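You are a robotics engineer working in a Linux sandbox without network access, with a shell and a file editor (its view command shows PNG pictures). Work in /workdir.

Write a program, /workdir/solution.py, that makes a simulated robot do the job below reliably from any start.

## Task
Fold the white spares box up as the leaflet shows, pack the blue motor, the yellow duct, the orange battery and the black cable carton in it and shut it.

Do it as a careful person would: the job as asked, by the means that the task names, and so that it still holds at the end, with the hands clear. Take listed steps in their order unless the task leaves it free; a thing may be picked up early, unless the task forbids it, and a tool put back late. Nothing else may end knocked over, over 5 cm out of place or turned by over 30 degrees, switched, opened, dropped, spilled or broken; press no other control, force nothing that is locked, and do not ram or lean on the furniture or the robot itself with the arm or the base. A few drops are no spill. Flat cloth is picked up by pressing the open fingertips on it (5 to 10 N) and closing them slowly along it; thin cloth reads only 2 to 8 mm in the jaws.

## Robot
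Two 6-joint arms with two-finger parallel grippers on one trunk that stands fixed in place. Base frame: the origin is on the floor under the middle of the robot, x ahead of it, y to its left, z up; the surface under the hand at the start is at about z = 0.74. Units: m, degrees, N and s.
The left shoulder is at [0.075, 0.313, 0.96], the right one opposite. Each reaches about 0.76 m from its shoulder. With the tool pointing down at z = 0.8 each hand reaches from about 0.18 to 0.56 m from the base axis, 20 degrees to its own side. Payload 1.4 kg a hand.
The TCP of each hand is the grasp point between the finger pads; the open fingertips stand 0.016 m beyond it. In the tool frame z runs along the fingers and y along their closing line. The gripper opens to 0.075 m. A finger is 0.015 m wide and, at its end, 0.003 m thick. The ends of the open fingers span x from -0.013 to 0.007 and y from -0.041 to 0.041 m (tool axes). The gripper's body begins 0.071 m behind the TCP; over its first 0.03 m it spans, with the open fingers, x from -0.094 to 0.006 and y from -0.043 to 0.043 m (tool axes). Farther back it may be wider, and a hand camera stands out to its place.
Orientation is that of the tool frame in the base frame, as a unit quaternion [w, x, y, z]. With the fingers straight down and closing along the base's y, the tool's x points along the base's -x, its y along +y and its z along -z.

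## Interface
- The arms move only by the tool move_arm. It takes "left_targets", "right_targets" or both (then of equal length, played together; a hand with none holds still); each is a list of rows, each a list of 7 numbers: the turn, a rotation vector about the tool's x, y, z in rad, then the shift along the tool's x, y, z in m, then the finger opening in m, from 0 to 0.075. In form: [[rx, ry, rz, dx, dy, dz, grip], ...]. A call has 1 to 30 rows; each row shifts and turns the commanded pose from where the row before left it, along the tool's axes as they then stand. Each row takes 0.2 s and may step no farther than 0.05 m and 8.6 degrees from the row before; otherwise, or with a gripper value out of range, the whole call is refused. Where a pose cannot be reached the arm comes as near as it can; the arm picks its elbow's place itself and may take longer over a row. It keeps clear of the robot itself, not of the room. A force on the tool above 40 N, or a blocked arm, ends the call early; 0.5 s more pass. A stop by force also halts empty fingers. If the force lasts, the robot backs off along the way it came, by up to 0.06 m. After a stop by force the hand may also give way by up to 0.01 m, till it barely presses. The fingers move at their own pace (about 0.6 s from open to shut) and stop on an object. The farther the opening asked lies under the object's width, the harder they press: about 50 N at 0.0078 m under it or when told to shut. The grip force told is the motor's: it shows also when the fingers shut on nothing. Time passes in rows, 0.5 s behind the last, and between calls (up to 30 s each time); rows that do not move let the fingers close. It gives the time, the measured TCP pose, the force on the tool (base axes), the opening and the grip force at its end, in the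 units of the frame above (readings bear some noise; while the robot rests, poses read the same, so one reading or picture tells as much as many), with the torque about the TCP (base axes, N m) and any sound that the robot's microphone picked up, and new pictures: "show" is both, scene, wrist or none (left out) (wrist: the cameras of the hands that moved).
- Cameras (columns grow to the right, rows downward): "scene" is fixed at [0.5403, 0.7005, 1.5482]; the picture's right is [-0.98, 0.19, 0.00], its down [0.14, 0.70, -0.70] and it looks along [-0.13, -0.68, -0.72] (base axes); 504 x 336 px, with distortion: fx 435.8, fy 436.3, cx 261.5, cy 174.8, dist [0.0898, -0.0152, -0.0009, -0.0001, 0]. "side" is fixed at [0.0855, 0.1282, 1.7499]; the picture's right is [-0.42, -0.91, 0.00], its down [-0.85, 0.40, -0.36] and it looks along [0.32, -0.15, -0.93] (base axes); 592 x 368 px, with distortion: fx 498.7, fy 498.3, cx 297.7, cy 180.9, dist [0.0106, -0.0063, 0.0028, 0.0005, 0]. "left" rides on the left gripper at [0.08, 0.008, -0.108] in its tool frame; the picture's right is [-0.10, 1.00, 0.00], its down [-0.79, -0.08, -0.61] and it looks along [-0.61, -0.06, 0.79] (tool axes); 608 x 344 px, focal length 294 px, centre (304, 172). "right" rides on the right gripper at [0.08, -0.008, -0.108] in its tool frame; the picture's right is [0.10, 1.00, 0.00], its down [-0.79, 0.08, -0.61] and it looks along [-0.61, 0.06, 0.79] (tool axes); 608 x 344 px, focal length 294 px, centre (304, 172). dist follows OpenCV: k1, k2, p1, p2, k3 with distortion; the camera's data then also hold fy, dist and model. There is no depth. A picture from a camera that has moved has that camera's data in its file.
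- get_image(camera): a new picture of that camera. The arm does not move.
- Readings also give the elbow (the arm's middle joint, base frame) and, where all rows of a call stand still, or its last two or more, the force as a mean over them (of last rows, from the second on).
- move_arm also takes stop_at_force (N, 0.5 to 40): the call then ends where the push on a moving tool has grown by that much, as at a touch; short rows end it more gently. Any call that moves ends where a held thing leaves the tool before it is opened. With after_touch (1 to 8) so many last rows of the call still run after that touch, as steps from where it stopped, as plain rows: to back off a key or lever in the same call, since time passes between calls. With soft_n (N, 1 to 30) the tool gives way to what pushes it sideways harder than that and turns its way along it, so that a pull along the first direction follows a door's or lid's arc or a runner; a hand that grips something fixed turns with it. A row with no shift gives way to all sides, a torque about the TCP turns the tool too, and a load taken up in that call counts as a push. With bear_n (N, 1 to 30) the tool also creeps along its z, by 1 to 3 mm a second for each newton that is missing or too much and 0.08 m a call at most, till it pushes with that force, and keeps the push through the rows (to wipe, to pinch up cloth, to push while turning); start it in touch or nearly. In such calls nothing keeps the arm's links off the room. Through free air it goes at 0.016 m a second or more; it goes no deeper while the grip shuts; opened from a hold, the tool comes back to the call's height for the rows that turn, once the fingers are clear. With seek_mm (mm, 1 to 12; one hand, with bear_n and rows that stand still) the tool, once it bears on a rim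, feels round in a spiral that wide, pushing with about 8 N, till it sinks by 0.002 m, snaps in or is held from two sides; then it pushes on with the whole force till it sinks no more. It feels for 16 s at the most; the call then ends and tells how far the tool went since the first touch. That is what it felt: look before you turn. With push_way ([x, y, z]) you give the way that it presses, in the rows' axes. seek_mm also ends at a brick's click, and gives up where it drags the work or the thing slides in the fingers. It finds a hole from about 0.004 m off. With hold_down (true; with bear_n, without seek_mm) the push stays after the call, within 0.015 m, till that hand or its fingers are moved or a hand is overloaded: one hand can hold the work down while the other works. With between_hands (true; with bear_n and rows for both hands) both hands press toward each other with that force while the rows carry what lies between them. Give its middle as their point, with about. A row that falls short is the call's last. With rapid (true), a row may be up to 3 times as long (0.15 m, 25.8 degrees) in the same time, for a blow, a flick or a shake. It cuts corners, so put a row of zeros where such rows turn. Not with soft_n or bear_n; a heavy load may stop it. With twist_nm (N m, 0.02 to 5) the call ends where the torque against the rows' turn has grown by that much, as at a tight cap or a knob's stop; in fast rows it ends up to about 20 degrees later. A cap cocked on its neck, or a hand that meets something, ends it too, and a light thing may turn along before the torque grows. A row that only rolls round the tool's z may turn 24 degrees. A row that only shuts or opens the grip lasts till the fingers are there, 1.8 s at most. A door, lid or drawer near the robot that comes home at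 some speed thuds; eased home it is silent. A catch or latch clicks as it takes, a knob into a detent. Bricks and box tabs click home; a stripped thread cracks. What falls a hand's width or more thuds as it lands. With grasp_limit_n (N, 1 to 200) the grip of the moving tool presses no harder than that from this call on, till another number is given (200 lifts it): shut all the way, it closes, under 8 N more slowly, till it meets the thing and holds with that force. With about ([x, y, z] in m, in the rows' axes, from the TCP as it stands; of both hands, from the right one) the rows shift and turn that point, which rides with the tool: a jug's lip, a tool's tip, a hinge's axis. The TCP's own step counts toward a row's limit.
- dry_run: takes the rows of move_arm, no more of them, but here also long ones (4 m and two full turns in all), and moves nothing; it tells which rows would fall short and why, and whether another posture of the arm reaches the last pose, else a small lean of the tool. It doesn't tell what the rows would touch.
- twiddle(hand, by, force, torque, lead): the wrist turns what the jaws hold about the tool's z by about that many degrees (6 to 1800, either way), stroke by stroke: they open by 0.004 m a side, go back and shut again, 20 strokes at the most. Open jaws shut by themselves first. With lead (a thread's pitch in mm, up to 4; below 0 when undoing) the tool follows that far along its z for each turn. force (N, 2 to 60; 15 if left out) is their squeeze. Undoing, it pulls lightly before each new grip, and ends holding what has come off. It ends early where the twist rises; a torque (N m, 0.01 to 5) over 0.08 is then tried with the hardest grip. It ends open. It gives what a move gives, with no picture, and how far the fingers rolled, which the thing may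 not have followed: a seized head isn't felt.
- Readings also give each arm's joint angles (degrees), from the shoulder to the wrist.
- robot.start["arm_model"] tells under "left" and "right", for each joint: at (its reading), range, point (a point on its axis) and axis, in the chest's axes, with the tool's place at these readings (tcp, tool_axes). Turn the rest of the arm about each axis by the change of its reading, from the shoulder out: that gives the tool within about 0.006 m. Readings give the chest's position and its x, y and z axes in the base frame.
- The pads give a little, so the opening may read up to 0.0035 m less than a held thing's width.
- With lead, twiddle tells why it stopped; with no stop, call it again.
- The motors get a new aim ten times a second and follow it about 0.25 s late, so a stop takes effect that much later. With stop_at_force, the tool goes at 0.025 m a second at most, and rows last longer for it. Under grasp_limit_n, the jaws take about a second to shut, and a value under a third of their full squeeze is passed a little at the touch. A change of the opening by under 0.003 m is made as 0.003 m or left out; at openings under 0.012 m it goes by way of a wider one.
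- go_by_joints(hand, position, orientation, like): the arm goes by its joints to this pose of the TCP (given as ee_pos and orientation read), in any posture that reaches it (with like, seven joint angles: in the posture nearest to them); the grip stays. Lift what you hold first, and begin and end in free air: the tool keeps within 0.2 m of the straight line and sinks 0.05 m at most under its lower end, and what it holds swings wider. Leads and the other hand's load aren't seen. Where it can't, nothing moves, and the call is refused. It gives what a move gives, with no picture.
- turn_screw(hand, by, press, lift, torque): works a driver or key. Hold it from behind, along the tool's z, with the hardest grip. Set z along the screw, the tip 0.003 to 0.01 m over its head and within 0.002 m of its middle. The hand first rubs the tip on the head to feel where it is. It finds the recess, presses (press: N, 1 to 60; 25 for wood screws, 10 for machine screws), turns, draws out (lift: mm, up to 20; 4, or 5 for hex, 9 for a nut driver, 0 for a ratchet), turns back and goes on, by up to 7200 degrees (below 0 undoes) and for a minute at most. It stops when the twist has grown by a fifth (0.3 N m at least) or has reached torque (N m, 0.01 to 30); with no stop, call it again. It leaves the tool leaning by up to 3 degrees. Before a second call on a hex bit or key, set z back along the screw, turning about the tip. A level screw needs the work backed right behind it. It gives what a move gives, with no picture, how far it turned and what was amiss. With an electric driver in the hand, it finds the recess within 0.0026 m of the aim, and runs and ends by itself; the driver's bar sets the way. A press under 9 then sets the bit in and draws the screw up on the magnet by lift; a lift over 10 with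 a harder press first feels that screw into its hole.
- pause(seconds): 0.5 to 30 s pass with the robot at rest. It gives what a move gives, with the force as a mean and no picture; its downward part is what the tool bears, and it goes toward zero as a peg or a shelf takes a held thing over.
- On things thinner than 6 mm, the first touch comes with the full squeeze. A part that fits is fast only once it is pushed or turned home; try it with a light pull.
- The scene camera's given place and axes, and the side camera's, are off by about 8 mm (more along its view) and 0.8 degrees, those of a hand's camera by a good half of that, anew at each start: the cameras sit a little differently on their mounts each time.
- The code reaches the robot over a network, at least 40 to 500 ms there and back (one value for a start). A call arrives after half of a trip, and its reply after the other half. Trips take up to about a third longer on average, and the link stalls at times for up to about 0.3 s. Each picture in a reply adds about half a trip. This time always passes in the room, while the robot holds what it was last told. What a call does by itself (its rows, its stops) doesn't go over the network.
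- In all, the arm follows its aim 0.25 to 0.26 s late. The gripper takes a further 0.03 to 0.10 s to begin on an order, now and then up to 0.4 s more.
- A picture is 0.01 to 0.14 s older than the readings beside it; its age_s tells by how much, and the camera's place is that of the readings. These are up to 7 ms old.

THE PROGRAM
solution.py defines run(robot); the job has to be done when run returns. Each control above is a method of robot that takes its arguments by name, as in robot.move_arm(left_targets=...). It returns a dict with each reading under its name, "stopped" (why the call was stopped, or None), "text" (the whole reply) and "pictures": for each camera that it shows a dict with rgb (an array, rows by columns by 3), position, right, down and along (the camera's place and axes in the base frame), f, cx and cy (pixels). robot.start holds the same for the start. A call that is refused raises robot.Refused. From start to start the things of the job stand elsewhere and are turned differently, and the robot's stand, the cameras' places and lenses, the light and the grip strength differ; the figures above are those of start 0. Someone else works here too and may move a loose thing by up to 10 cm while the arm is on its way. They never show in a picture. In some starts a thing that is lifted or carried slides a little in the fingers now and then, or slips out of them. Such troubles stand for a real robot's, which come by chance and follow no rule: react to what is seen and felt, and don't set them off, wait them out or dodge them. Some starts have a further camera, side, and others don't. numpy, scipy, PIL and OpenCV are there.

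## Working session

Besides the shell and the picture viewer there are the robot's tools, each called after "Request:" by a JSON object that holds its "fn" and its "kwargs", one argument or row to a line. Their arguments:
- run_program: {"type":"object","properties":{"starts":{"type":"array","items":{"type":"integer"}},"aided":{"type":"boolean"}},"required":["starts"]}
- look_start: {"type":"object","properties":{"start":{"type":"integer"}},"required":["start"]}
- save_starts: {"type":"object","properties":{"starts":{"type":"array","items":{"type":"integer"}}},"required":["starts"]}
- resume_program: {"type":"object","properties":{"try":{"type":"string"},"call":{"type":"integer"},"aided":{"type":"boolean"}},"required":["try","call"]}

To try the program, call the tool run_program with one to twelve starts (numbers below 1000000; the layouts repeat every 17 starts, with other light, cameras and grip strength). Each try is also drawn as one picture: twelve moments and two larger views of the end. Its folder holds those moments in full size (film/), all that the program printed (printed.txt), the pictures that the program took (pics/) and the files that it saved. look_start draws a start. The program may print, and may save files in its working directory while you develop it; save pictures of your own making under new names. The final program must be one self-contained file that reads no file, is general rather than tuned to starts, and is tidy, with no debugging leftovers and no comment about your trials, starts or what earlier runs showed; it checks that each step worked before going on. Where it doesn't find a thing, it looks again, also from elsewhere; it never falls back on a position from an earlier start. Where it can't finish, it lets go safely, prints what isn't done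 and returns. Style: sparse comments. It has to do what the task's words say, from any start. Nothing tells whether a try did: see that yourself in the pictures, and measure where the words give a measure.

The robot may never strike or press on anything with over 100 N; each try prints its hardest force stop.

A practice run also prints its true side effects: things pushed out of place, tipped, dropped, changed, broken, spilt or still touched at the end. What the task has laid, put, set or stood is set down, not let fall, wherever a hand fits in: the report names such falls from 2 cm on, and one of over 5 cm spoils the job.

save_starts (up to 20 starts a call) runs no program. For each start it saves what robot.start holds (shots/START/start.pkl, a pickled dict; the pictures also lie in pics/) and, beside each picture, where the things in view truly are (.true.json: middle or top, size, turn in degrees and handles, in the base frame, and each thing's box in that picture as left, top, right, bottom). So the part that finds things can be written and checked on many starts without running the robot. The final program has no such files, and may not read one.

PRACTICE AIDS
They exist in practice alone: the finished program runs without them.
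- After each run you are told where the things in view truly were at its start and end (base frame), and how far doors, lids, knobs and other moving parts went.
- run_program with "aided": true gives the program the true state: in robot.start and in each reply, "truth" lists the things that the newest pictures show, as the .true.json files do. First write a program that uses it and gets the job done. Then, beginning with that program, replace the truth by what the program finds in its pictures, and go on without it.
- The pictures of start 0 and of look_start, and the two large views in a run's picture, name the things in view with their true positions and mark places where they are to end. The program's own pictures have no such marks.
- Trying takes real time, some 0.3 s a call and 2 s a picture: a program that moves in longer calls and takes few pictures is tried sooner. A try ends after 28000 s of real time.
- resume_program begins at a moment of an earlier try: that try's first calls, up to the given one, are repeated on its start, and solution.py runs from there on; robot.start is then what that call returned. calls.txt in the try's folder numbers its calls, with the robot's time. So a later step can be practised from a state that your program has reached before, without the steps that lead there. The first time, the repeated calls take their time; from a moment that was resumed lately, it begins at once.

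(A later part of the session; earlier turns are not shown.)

```bash
cd /workdir; ls; wc -l src/*; cat mk.sh; cat dev/dbg.py; cat dev/t.py; cat dev/cheat.py
```

```text
bak
dev
mk.sh
old
pics
runs
shots
solution.py
src
start0
v
  163 src/a_kin.py
  341 src/b_rig.py
  126 src/c_box.py
  160 src/d_eye.py
  153 src/e_room.py
  203 src/f_survey.py
  516 src/g_skills.py
  254 src/h_job.py
 1916 total
#!/bin/bash
cat src/[a-z]_*.py dev/dbg.py "$@" > solution.py

import pickle, os, sys, glob, time as _time
np.set_printoptions(precision=1, suppress=True, linewidth=200)
PARTS_ = ['left side', 'right side', 'left front ear', 'right front ear', 'left back ear', 'right back ear', 'front wall', 'wall top', 'inner wall', 'back wall', 'lid', 'left lid wing', 'right lid wing', 'lid flap']
MINE = {p: p.replace('lid wing', 'wing').replace('lid flap', 'flap') for p in PARTS_}
SHORT = dict(zip(MINE.values(), 'LS RS LF RF LB RB FW WT IW BW LID LW RW FL'.split()))
TRUTH = {}; WHY = []; SCORES = {}; ROUGH = {}; STEPS = []; DBG = dict(calls=0, log=None, cheat=False)
def log(*a):
    if DBG['log'] is None: DBG['log'] = open('log.txt', 'w', buffering=1)
    print(*a, file=DBG['log'])
_print = print
def print(*a, file=None, **k):
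    _print(*a, file=file, **k)
    if file is None: log('>>', *a)
def note(reply):
    for t in reply.get('truth') or []: TRUTH[t['name']] = dict(t, when=reply['time'])
def debug(rig):
    r = rig.reply; note(r)
    for line in r['text'].splitlines():
        if any(w in line for w in ('sound', 'heard', 'short by', 'thud')): log('  !', r['time'], line[:160])
    if r['stopped']: log("  ! stopped", r['time'], r["stopped"][:120])
def angles():
    return {MINE[p]: TRUTH['white spares box ' + p]['now'] for p in PARTS_ if 'white spares box ' + p in TRUTH}
def true_box():
    b = TRUTH['white spares box']
    return Box(spot(b['centre'][0] * 1000, b['centre'][1] * 1000, b['yaw']), angles())
def pack_views(views):
    return [(v.name, v.picture, [(q, g) for h, q, g in v.arms]) for v in views]
def fmt(v):
    if isinstance(v, Hand): return v.name
    if isinstance(v, (tuple, list)): return '(' + ' '.join(map(fmt, v)) + ')'
    if isinstance(v, (float, np.floating)): return f'{v:.2f}' if abs(v) <= 1 else f'{v:.1f}'
    return str(v)
def NOTE(rig, label, *values):
    if not rig.rehearsing: log(' ', rig.reply['time'], label, *map(fmt, values))
def PRESSED(rig, presses):
    if not rig.rehearsing: NOTE(rig, 'pressed', *[h.touch() - w.pose[:3, 3] for h, w in presses.items()])
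class _P(pickle.Pickler):
    def persistent_id(s, o):
        if o is DBG.get('robot'): return 'robot'
        if isinstance(o, type) and globals().get(o.__name__) is o and o.__name__ in ('Rig', 'Hand', 'Way', 'Box', 'Room', 'Part', 'View'): return o.__name__
class _U(pickle.Unpickler):
    def persistent_load(s, k): return DBG.get('robot') if k == 'robot' else globals()[k]
def save(name, thing):
    with open(name, 'wb') as f: _P(f).dump(thing)
def load(name):
    with open(name, 'rb') as f: return _U(f).load()
def key(r): return '%07.1f_%d' % (r['time'], round(1e4 * sum(r['left_ee_pos']) + 3e4 * sum(r['right_ee_pos'])))
def SURVEY(rig, views):
    save('survey.pkl', dict(start=rig.robot.start, views=pack_views(views), truth=TRUTH))
def MARK(rig):
    if rig.stage:
        save(f'state_{key(rig.reply)}.pkl', (rig, TRUTH))
        if DBG.get('stage') != rig.stage: log('==', rig.reply['time'], 'stage', rig.stage, JOB[rig.stage].what, '| cpu', round(_time.process_time()))
        if rig.stage == 1 and 'white spares box' in TRUTH and DBG.get('stage') != 1:
            DBG['gauge'] = rig.gauge = rig.box.pose @ inv(true_box().pose)
            log('  box', where(rig.box.pose), 'off', where(rig.box.pose) - where(true_box().pose), 'near/right', rig.room.near, rig.room.right, SCORES)
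            for n, p in rig.parts.items():
                if n in TRUTH: log('  ', n, where(p.pose), 'off', p.pose[:2, 3] - at(rig.gauge, 1000 * np.array(TRUTH[n]['centre']))[:2], 0 if p.round else round(wrap(where(p.pose)[2] - TRUTH[n]['yaw'], 180)))
        DBG['stage'] = rig.stage
        if rig.stage >= DBG.get('stop', 99): raise SystemExit
def RESUMED(robot):
    DBG['robot'] = robot; note(robot.start)
    if robot.start['time'] > 0:
        rig, truth = load(min(sorted(glob.glob('/workdir/runs/*/state_*_*.pkl'))[::-1], key=lambda f: np.abs(np.array(f[:-4].split('_')[-2:], float) - np.array(key(robot.start).split('_'), float)) @ (20, 1))); TRUTH.update(truth); DBG['stage'] = -1
    else:
        rig = Rig(robot); rig.reply = robot.start
    return rig
def LOOKED(rig, views, guess, box, share):
    t = rig.reply['time']
    for v in views: note(dict(truth=getattr(v, 'truth', None), time=t))
    rig.swept = []
    save('look_%07.1f.pkl' % t, (rig, pack_views(views), guess, box, TRUTH))
    text = f'  {t} look {where(box.pose)} share {share:.2f}'
    if 'white spares box' in TRUTH and hasattr(rig, 'gauge'):
        true = true_box(); true = true.moved(rig.gauge @ true.pose); a = angles()
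        fresh = lambda n: any(TRUTH.get('white spares box ' + p, {}).get('when', -9) >= t - 0.1 for p in PARTS_ if MINE[p] == n)
        text += f' off {where(inv(true.pose) @ box.pose)} ' + ' '.join(f'{SHORT[n]} {box.angles[n]:.0f}/{a.get(n, np.nan):.0f}' + '?' * (not fresh(n)) for n in box.angles if n in rig.doubt or abs(box.angles[n] - a.get(n, 0)) > 3)
        if DBG['cheat'] and (np.abs(where(inv(true.pose) @ box.pose)).max() > 4 or any(fresh(n) and abs(box.angles[n] - a[n]) > 4 for n in a)):
            box = (true if np.abs(where(inv(true.pose) @ box.pose)).max() > 4 else box).bent(box.angles | {n: a[n] for n in a if fresh(n)}); text += ' CHEAT'
    else:
        text += ' ' + ' '.join(f'{SHORT[n]} {box.angles[n]:.0f}' for n in box.angles if n in rig.doubt or abs(box.angles[n] - guess.angles[n]) > 3)
    log(text)
    return box
_view = Rig.view
def _view_with_truth(self, name, picture=None):
    if picture is None:
        r = self.robot.get_image(camera=name); note(dict(r, time=self.reply['time'])); picture = r['pictures'][name]
    return _view(self, name, picture)
Rig.view = _view_with_truth
_run = run
def run(robot):
    try: _run(robot)
    except SystemExit: print('debug stop')
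    except Exception:
        import traceback; log(traceback.format_exc()); raise
_debug, _send = debug, Rig.send
def debug(rig):
    _debug(rig)
    if DBG.get('trace'):
        a = angles(); b = TRUTH['white spares box']
        log('     ', rig.reply['time'], [round(1000 * v) for v in b['centre']], b['yaw'], b['tilt'], *[f'{SHORT[n]}={a[n]:.0f}' for n in NAMES if n in a and SHORT[n] in DBG['trace'].split() and TRUTH['white spares box ' + next(p for p in PARTS_ if MINE[p] == n)]['when'] == rig.reply['time']], *[h.push() for h in rig.hands if h.name in DBG['trace']])
def _split_send(self, steps, jolts=0, **options):
    n = DBG.get('split') or 10 ** 6
    for i in range(0, len(steps), n): _send(self, steps[i:i + n], jolts, **options)
Rig.send = _split_send
_MARK = MARK
def MARK(rig):
    _MARK(rig); DBG['marks'] = DBG.get('marks', 0) + 1
    if DBG['marks'] > DBG.get('most', 999): raise SystemExit
DBG.update(cheat=True, trace='BW LID FL LB RB LS RS left', split=3, most=1)
DBG.update(cheat=True)
```

```bash
cd /workdir; cat src/a_kin.py src/b_rig.py
```

```text
"""Folds the spares box, packs it and shuts it. Lengths are in mm, angles in degrees, forces in N."""
import re
from collections import namedtuple
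from contextlib import suppress
from copy import copy
from functools import partial

import cv2
import numpy as np
from scipy.ndimage import map_coordinates
from scipy.optimize import least_squares, minimize
from scipy.signal import find_peaks
from scipy.spatial.transform import Rotation

X, Y, Z = np.eye(3)
TABLE = 740.0


class Trouble(Exception):
    pass


class Cramped(Trouble):
    pass


# ---- frames ----

def frame(R=None, p=(0, 0, 0)):
    T = np.eye(4)
    T[:3, 3] = p
    if R is not None:
        T[:3, :3] = R
    return T


def shift(*p):
    return frame(p=np.ravel(p))


def turn(axis, angle, about=(0, 0, 0)):
    x, y, z = np.asarray(axis, float) * np.radians(angle)
    a = np.sqrt(x * x + y * y + z * z) + 1e-12
    K = np.array([[0, -z, y], [z, 0, -x], [-y, x, 0]]) / a
    R = np.eye(3) + np.sin(a) * K + (1 - np.cos(a)) * K @ K
    return frame(R, about - R @ about)


def inv(T):
    return frame(T[:3, :3].T, -T[:3, :3].T @ T[:3, 3])


def at(T, points):
    return np.asarray(points, float) @ T[:3, :3].T + T[:3, 3]


def spin(T):
    return Rotation.from_matrix(T[:3, :3]).as_rotvec(degrees=True)


def nudge(v):
    return shift(v[:3]) @ turn(v[3:6], 1)


def blend(A, B, t):
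    return frame((A @ turn(spin(inv(A) @ B), t))[:3, :3], A[:3, 3] + t * (B[:3, 3] - A[:3, 3]))


def unit(v):
    return np.asarray(v, float) / (np.linalg.norm(v) + 1e-12)


def heading(v):
    return np.degrees(np.arctan2(v[1], v[0]))


def wrap(angle, period=360):
    return (angle + period / 2) % period - period / 2


def cos(angle):
    return np.cos(np.radians(angle))


def sin(angle):
    return np.sin(np.radians(angle))


def tool(p, yaw=0, lean=0, roll=0):
    """A tool pose; with all angles 0 the fingers point down and close along y."""
    return shift(p) @ turn(Z, yaw) @ turn(X, roll) @ turn(Y, 180 - lean)


# ---- the arms ----

LIMITS = np.array([[-148, 173], [-88, 118], [18, 175], [-88, 88], [2, 178], [-118, 118.]])
STIFFNESS = np.radians([80e3, 80e3, 80e3, 10e3, 10e3, 10e3])
STICK = np.array([0.46, 0.85, 0.62, 0.42, 0.42, 0.4])
BACKLASH = np.array([0.17, 0, 0, 0, 0, 0])
SHOULDER = np.array([60., -300, 960])
UPPER, FORE, FORE_BEND = 264, np.hypot(60, 245), heading([245, 60])
WRIST_TO_TCP = np.array([44, 0, 166.4])
TCP_TO_TIP = np.array([-3., 0, 16])
JOINTS = [(SHOULDER, Z), ((20, 0, 0), Y), ((0, 0, UPPER), Y), ((-60, 0, 245), Y), ((0, 0, 74), X), ((0, 0, 0), Z)]
ZERO = np.array([0, 0, 0, 0, 90, 0])


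def links(side, q):
    """The frames of the six joints and of the TCP; side is 1 for the left arm and -1 for the right."""
    frames = [np.eye(4)]
    for (offset, axis), angle in zip(JOINTS, q - ZERO):
        frames.append(frames[-1] @ shift(offset) @ turn(axis, angle))
    frames.append(frames[-1] @ shift(WRIST_TO_TCP))
    mirror = np.diag([1., -side, 1, 1])
    return [mirror @ T @ mirror for T in frames[1:]]


def solve(side, T):
    """Joint angles for a pose of the TCP; out of reach, the elbow is straight."""
    mirror = np.diag([1., -side, 1, 1])
    T = mirror @ T @ mirror
    w = at(T, -WRIST_TO_TCP) - SHOULDER
    M = turn(Z, -heading(w)) @ T
    pitch = heading([M[2, 2], M[0, 2]]) % 360
    out, up = np.hypot(w[0], w[1]) - 20 - 74 * sin(pitch), w[2] - 74 * cos(pitch)
    bend = np.degrees(np.arccos(np.clip((out ** 2 + up ** 2 - UPPER ** 2 - FORE ** 2) / (2 * UPPER * FORE), -1, 1)))
    lift = heading([up, out]) - heading([UPPER + FORE * cos(bend), FORE * sin(bend)])
    return np.array([heading(w), lift, bend + FORE_BEND, pitch - lift - bend - FORE_BEND,
                     np.degrees(np.arccos(np.clip(M[1, 2], -1, 1))), heading([M[1, 1], M[1, 0]])])


def droop(q):
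    """How far the wrist hangs off what its motors tell."""
    return np.array([0, 0, 0, sin(q[1:4].sum()), 1.05 * cos(q[4]), 0])


def margin(q):
    return min((q - LIMITS[:, 0]).min(), (LIMITS[:, 1] - q).min())


def jacobian(side, q):
    frames = links(side, q)
    tip = at(frames[-1], TCP_TO_TIP)
    axes = np.array([T[:3, :3] @ (axis * [-side, 1, -side]) for T, (_, axis) in zip(frames, JOINTS)])
    arms = tip - np.array([T[:3, 3] for T in frames[:6]])
    return np.c_[np.cross(axes, arms), axes].T


FINGER = np.array([(x, r, z, r) for z, r, xs in ((12, 4, (-5, 2)), (2, 4, (-18, -8, 2)), (-12, 7, (-29, -15, -1)),
                                                 (-28, 10, (-41, -22, -4)), (-48, 14, (-66, -37, -8))) for x in xs], float)
PALM = np.array([(x, y, -75, 17) for x in (-78, -55, -33, -10) for y in (-32, -11, 11, 32)], float)
WRIST = np.array([(-44, 0, z, 33) for z in (-110, -140, -170, -205)], float)
CAMERA = np.array([(20, 0, -105, 9), (40, 0, -105, 9), (60, 0, -105, 9), (83, 0, -115, 19)], float)
PLATE = np.array([(x, y, z, 0) for x in (-150, 158) for y in (-420, 420) for z in (860, 890)], float)


def body(frames, gap):
    """The arm as clusters of balls (x, y, z, radius): two fingers, palm, wrist, camera, forearm and upper arm."""
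    finger = FINGER + [0, gap / 2, 0, 0]
    parts = [np.c_[at(frames[-1], balls[:, :3]), balls[:, 3]] for balls in (finger, finger * [1, -1, 1, 1], PALM, WRIST, CAMERA)]
    parts[3] = np.r_[parts[3], [(*at(frames[3], (-62, 0, 70)), 36)]]
    return parts + [np.c_[np.linspace(frames[i][:3, 3], frames[i + 1][:3, 3], 6), np.linspace(*radii, 6)]
                    for i, radii in ((2, (62, 42)), (1, (55, 55)))]

Way = namedtuple('Way', 'pose grip force torque', defaults=(None, np.zeros(3), np.zeros(3)))


def as_way(way):
    return way if isinstance(way, Way) else Way(way)


def up(way, height, grip=None):
    way = as_way(way)
    return Way(shift(0, 0, height) @ way.pose, way.grip if grip is None else grip)


def play(force):
    """How far the readings run ahead of a loaded fingertip."""
    return np.array([2.2, 2.2, 0.7]) * force / np.hypot(np.linalg.norm(force), 2.5) + np.array([0.28, 0.28, 0.1]) * force


class Hand:
    """One arm. Its poses are those of the point between the fingertips, as it truly lies."""

    def __init__(self, name, reading):
        self.name = name
        self.side = 1 if name == 'left' else -1
        self.shoulder = SHOULDER * [1, -self.side, 1]
        self.aim = None
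        self.read(reading)
        self.mount = inv(links(self.side, self.q)[-1] @ shift(TCP_TO_TIP)) @ lens(reading['pictures'][name])
        self.correct(np.zeros(18))
        self.load = np.zeros((0, 4))
        self.grip = min(self.gap, 75)
        self.rest()

    def read(self, reading):
        w, *xyz = reading[self.name + '_orientation']
        R = Rotation.from_quat([*xyz, w]).as_matrix()
        self.q = self.motors = solve(self.side, frame(R, 1000 * np.array(reading[self.name + '_ee_pos'])))
        if self.aim is not None:
            self.q = self.motors - BACKLASH * np.tanh((self.aim - self.motors) / 0.12)
        self.gap = 1000 * reading[self.name + '_finger_gap']
        self.force = np.array(reading[self.name + '_force'])

    def correct(self, errors):
        """Takes in the joints' offsets and how far the arm's foot and the camera lie off their places."""
        self.offsets = errors[:6] + (0.3, 1.3, 0, 0, 0.3, 0)
        self.foot = shift(self.shoulder) @ nudge(errors[6:12] + (0, 0, 0, 0, -1.1, 0)) @ shift(-self.shoulder)
        self.camera = self.mount @ nudge(errors[12:])

    def rest(self):
        self.aim = self.motors.copy()
        self.goal = Way(self.pose(), self.grip)

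    def pose(self, q=None):
        q = self.q if q is None else q
        return self.foot @ links(self.side, q + self.offsets + droop(q))[-1] @ shift(TCP_TO_TIP)

    def eye(self, q=None):
        return self.pose(q) @ self.camera

    def body(self, q=None, gap=None):
        q = self.q if q is None else q
        return body([self.foot @ T for T in links(self.side, q + self.offsets + droop(q))], self.gap if gap is None else gap)

    def joints(self, pose):
        q = solve(self.side, inv(self.foot) @ pose @ shift(-TCP_TO_TIP)) - self.offsets
        return q - droop(q - droop(q))

    def slack(self, way):
        q = self.joints(way.pose)
        return min(margin(q), margin(q + self.bias(way, q)) + 2) if way.force.any() else margin(q)

    def nearest(self, pose):
        """Joint angles that come near a pose, be it in reach or not."""
        for lean in range(0, 45, 3):
            along = np.cross(pose[:3, 3] - self.shoulder, Z)
            q = self.joints(turn(unit(along), lean, pose[:3, 3]) @ pose)
            if q[2] > LIMITS[2, 0] + 4 and q[3] < LIMITS[3, 1] - 2:
                break
        return np.clip(q, LIMITS[:, 0] + 1.5, LIMITS[:, 1] - 1.5)

    def bias(self, way, q):
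        """How far the soft joints' aims must lie off q to press as the way asks."""
        J = jacobian(self.side, q)
        return J.T @ np.r_[way.force, way.torque] / STIFFNESS + np.degrees(np.linalg.solve(J, np.r_[play(way.force), 0, 0, 0]))

    def touch(self, point=(0, 0, 0)):
        """Where a point of the fingertips lies under the present load."""
        return at(self.pose(), point) - play(self.push())

    def push(self):
        """The force that the fingertips put on the world, from how far the joints have given way."""
        J = jacobian(self.side, self.q)[:3].T / (STIFFNESS * STICK)[:, None]
        return np.linalg.lstsq(J, (self.aim - self.q) / STICK, rcond=None)[0]

    def lead(self, ways):
        """Joint aims that run ahead of the ways by what the joints' friction holds back."""
        last = self.joints(self.goal.pose)
        ahead = np.clip(self.aim - last - self.bias(self.goal, last), -1.5 * STICK, 1.5 * STICK)
        aims = []
        for way in ways:
            q = self.joints(way.pose)
            ahead += np.clip(np.abs(q - last) / 0.25, 0, 1) * (np.sign(q - last) * STICK - ahead)
            aims.append(q + ahead + self.bias(way, q))
            last = q
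        return aims

    def trimmed(self):
        """The joint aim that should take out the present error in free air."""
        error = self.joints(self.goal.pose) - self.q
        sign = np.sign(error)
        ahead = sign * np.clip(sign * (self.aim - self.q), 0.8 * STICK, 2.5 * STICK)
        return np.where(np.abs(error) > 0.08, self.q + error + ahead, self.aim)

    def step(self, aim):
        return inv(links(self.side, self.aim)[-1]) @ links(self.side, aim)[-1]

    def row(self, aim, grip):
        aim = np.clip(aim, LIMITS[:, 0] + 0.1, LIMITS[:, 1] - 0.1)
        step, self.aim, self.grip = self.step(aim), aim, grip
        return [round(float(v), 7) for v in (*np.radians(spin(step)), *step[:3, 3] / 1000, np.clip(grip, 0, 75) / 1000)]


class Rig:
    """The robot, with what it knows of the room, the box and the parts."""

    def __init__(self, robot):
        self.robot = robot
        self.left, self.right = self.hands = [Hand(name, robot.start) for name in ('left', 'right')]
        self.eyes = {name: lens(picture) for name, picture in robot.start['pictures'].items() if name not in ('left', 'right')}
        self.room = self.box = None
        self.parts, self.packed, self.held = {}, {}, None
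        self.stage, self.tidy = 0, False
        self.doubt, self.heard = (), ''
        self.rehearsing, self.ease, self.swept = False, 1, []

    def other(self, hand):
        return self.left if hand is self.right else self.right

    def facing(self, crease):
        """The hand on whose side a panel lies."""
        return self.left if crease[1, 1] > 0 else self.right

    def take(self, reply):
        for hand in self.hands:
            hand.read(reply)
        self.heard += ' '.join(re.findall(r'heard.*', reply['text']))
        self.reply = reply
        debug(self)
        return reply

    def pause(self, seconds):
        if not self.rehearsing:
            self.take(self.robot.pause(seconds=seconds))

    def view(self, name, picture=None):
        picture = picture or self.robot.get_image(camera=name)['pictures'][name]
        hand = next((h for h in self.hands if h.name == name), None)
        view = View(name, picture, hand.eye() if hand else self.eyes[name])
        view.hand, view.q = hand, hand and hand.q
        view.arms = [(h, h.q, h.gap) for h in self.hands]
        view.hide()
        return view

    def send(self, steps, jolts=0, **options):
        """Plays steps of {hand: (joint aim, grip)}. A stop drops both hands' aims; after a jolt they are taken up again."""
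        while steps:
            moving = list(steps[0])
            rows, sent = {h: [] for h in moving}, [{h: (h.aim, h.grip) for h in self.hands}]
            while steps and len(sent) <= 30 and list(steps[0]) == moving:
                gone = [h.step(steps[0][h][0]) for h in moving]
                parts = 1 + int(max(max(np.linalg.norm(T[:3, 3]) / 48, np.linalg.norm(spin(T)) / 8.3) for T in gone))
                step = steps.pop(0) if parts == 1 else {h: (h.aim + (q - h.aim) / parts, g) for h, (q, g) in steps[0].items()}
                for h in moving:
                    rows[h].append(h.row(*step[h]))
                sent.append(sent[-1] | step)
            reply = self.take(self.robot.move_arm(**{h.name + '_targets': rows[h] for h in moving}, show='none', **options))
            if reply['stopped'] or 'short by' in reply['text']:
                row = re.search(r'row (\d+)', reply['stopped'] or '')
                if not (row and jolts):
                    for hand in self.hands if reply['stopped'] else moving:
                        hand.rest()
                    raise Trouble(reply['stopped'] or 'the arm fell short')
                jolts -= 1
                for hand in self.hands:
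                    hand.aim = hand.motors
                row = int(row[1])
                steps = [{h: (h.aim + t * (q - h.aim), g) for h, (q, g) in sent[row - 1].items()}
                         for t in np.linspace(0, 1, 11)[1:]] + sent[row:] + steps

    def move(self, paths, speed=120):
        """Plays ways for one hand or, in step, for both."""
        ways = {h: [h.goal] for h in paths}
        for step in zip(*paths.values()):
            ends, count = dict(zip(paths, map(as_way, step))), 1
            for h, b in ends.items():
                a = ways[h][-1]
                b = ends[h] = b._replace(grip=a.grip if b.grip is None else b.grip)
                gone = inv(a.pose) @ b.pose
                far = np.linalg.norm(gone[:3, 3]) + 2.5 * np.linalg.norm(b.force - a.force)
                count = max(count, far / (0.2 * speed), abs(b.grip - a.grip) / max(0.2 * speed, 12),
                            np.linalg.norm(spin(gone)) / min(7, 0.12 * speed))
            count = int(np.ceil(count / (6 if self.rehearsing else 1) - 0.05))
            for h, b in ends.items():
                a = ways[h][-1]
                ways[h] += [Way(blend(a.pose, b.pose, t), *(u + t * (v - u) for u, v in zip(a[1:], b[1:])))
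                            for t in np.arange(1, count + 1) / count]
        for h, path in ways.items():
            self.need(min(map(h.slack, path[1:])) / 5, f'the {h.name} hand cannot reach so far')
        if self.rehearsing:
            for step in list(zip(*ways.values()))[1:]:
                self.imagine(dict(zip(paths, step)))
        else:
            aims = [zip(h.lead(path[1:]), [way.grip for way in path[1:]]) for h, path in ways.items()]
            pressing = any(way.force.any() or way.torque.any() for path in ways.values() for way in path)
            self.send([dict(zip(paths, step)) for step in zip(*aims)], jolts=3 if pressing else 0)
        for h in paths:
            h.goal = ways[h][-1]

    def settle(self, *hands, within=1.5):
        for _ in range(0 if self.rehearsing else 4):
            off = [h for h in hands if np.linalg.norm((h.pose() - h.goal.pose)[:3, 3]) > within]
            if off:
                self.send([{h: (h.trimmed(), h.grip) for h in off}])

    def squeeze(self, hand, grip, limit=200):
        if not self.rehearsing:
            self.send([{hand: (hand.aim, grip)}], jolts=3, grasp_limit_n=limit)
        hand.goal = hand.goal._replace(grip=grip)

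    def clearance(self, postures, working=False):
        """The least room round hands in these (joint angles, opening); working fingers may touch the box and the table."""
        bodies = {h: np.vstack(h.body(*postures.get(h, ()))[:6]) for h in self.hands}
        a, b = bodies.values()
        gaps = [(np.linalg.norm(a[:, None, :3] - b[:, :3], axis=2) - a[:, 3:] - b[:, 3]).min() + 8]
        for h in postures:
            balls = np.r_[np.c_[at(h.pose(postures[h][0]), h.load[:, :3]), h.load[:, 3]], bodies[h]]
            gaps.append(self.room_round(balls))
            balls = balls[len(h.load) + 2 * len(FINGER):] if working else balls
            heights = balls[:, 2] - TABLE - (0 if self.room else 70)
            if self.box:
                heights = np.minimum(heights, self.box.distance(balls[:, :3], self.doubt if working else ()))
            gaps.append((heights - balls[:, 3]).min())
        return min(gaps)

    def room_round(self, balls):
        points = balls[:, :3]
        apart = [np.linalg.norm(np.maximum(PLATE[0, :3] - points, points - PLATE[-1, :3]).clip(0), axis=1)]
        apart += [thing.distance(points) for name, thing in [('', self.room), *self.parts.items()] if thing and name != self.held]
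        if self.rehearsing:
            self.swept = [*self.swept, balls[balls[:, 2] - balls[:, 3] < TABLE + 40]]
        return (np.min(apart, axis=0) - balls[:, 3]).min()

    def need(self, ease, what):
        """Ease is 1 for ample room and 0 for none; a rehearsal asks for some to spare."""
        self.ease = min(self.ease, ease)
        if ease < (0.2 if self.rehearsing else 0):
            raise Trouble(what)

    def expect(self, fact, what):
        if not (fact or self.rehearsing):
            raise Trouble(what)

    def imagine(self, ways):
        for h, way in ways.items():
            h.q = h.aim = h.joints(way.pose)
            h.gap = way.grip
            self.need(way.pose[2, 3] > TABLE + 6 or self.room.bears(way.pose[:3, 3]), 'a finger would miss the table')
        self.need(self.clearance({h: (h.q, h.gap) for h in ways}, working=True) / 15, 'an arm would come too near something')

    def rehearse(self, skill, *how):
        """Goes through a skill in thought only; gives its ease and what it would sweep over."""
        kept = [(thing, copy(vars(thing))) for thing in (self, *self.hands)]
        self.rehearsing, self.ease, self.swept = True, 1, []
        self.parts, self.packed = copy(self.parts), copy(self.packed)
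        try:
            skill(self, *how)
            return self.ease, self.swept
        except Trouble as trouble:
            WHY.append(str(trouble))
            return 0, self.swept
        finally:
            for thing, state in kept:
                vars(thing).update(state)

    def choose(self, skill, ways):
        """The first way in which a skill would go with ease, else the easiest, else None."""
        best, most, wanted = None, 0, 0.85
        for how in ways:
            ease = self.rehearse(skill, *how)[0]
            if ease > most:
                best, most = how, ease
            wanted -= 0.05 if ease else 0.005 * bool(most)
            if most >= wanted:
                break
        return best

    def do(self, skill, ways=((),)):
        how = self.choose(skill, ways)
        if how is None:
            raise Trouble(f'there is no room to {skill.__name__.replace("_", " ")}')
        skill(self, *how)

    def route(self, ends, height):
        """Joint angles and openings that take the hands up to a height, over and down to their ends, if all is clear."""
        corners = {}
        for h, end in ends.items():
            high = [h.nearest(up(T, TABLE + height - T[2, 3]).pose) if T[2, 3] < TABLE + height else h.joints(T)
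                    for T in (h.goal.pose, end.pose)]
            grips = 2 * [h.goal.grip] + 2 * [h.goal.grip if end.grip is None else end.grip]
            corners[h] = np.c_[[h.joints(h.goal.pose), *high, h.joints(end.pose)], grips]
        path = [{h: c[0] for h, c in corners.items()}]
        for leg in range(3):
            gone = [inv(h.pose(c[leg, :6])) @ h.pose(c[leg + 1, :6]) for h, c in corners.items()]
            count = max(max(np.linalg.norm(T[:3, 3]) / 40, np.linalg.norm(spin(T)) / 6.3) for T in gone)
            count = 2 * int(np.ceil(count - 0.02) + (leg == 1))
            path += [{h: c[leg] + (c[leg + 1] - c[leg]) * (i + 1) / count for h, c in corners.items()} for i in range(count)]
        room = lambda i: self.clearance({h: (v[:6], v[6]) for h, v in path[i].items()})
        first, last = room(0), room(-1)
        for i in np.random.default_rng(0).permutation(len(path)):
            if room(i) < min(12, first - 2 + 3 * i, last - 2 + 3 * (len(path) - 1 - i)):
                return None
        return {h: [Way(h.pose(step[h][:6]), step[h][6]) for step in path[2::2]] for h in ends}

    def travel(self, ends):
        """Takes hands through free air."""
        ends = {h: as_way(end) for h, end in ends.items()}
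        for h, end in ends.items():
            self.need(h.slack(end) / 5, f'the {h.name} hand cannot reach so far')
        if self.rehearsing:
            self.imagine({h: end._replace(grip=h.goal.grip if end.grip is None else end.grip) for h, end in ends.items()})
            for h, end in ends.items():
                h.goal = Way(end.pose, h.gap)
            return
        for height in (0, 66, 80, 100, 130, 160, 200, 240, 280):
            route = self.route(ends, height)
            if route:
                return self.move(route, 240)
        if len(ends) == 1:
            raise Trouble('there is no free way for the hand')
        for h in sorted(ends, key=lambda h: h.side * (h.goal.pose - ends[h].pose)[1, 3]):
            self.travel({h: ends[h]})
```

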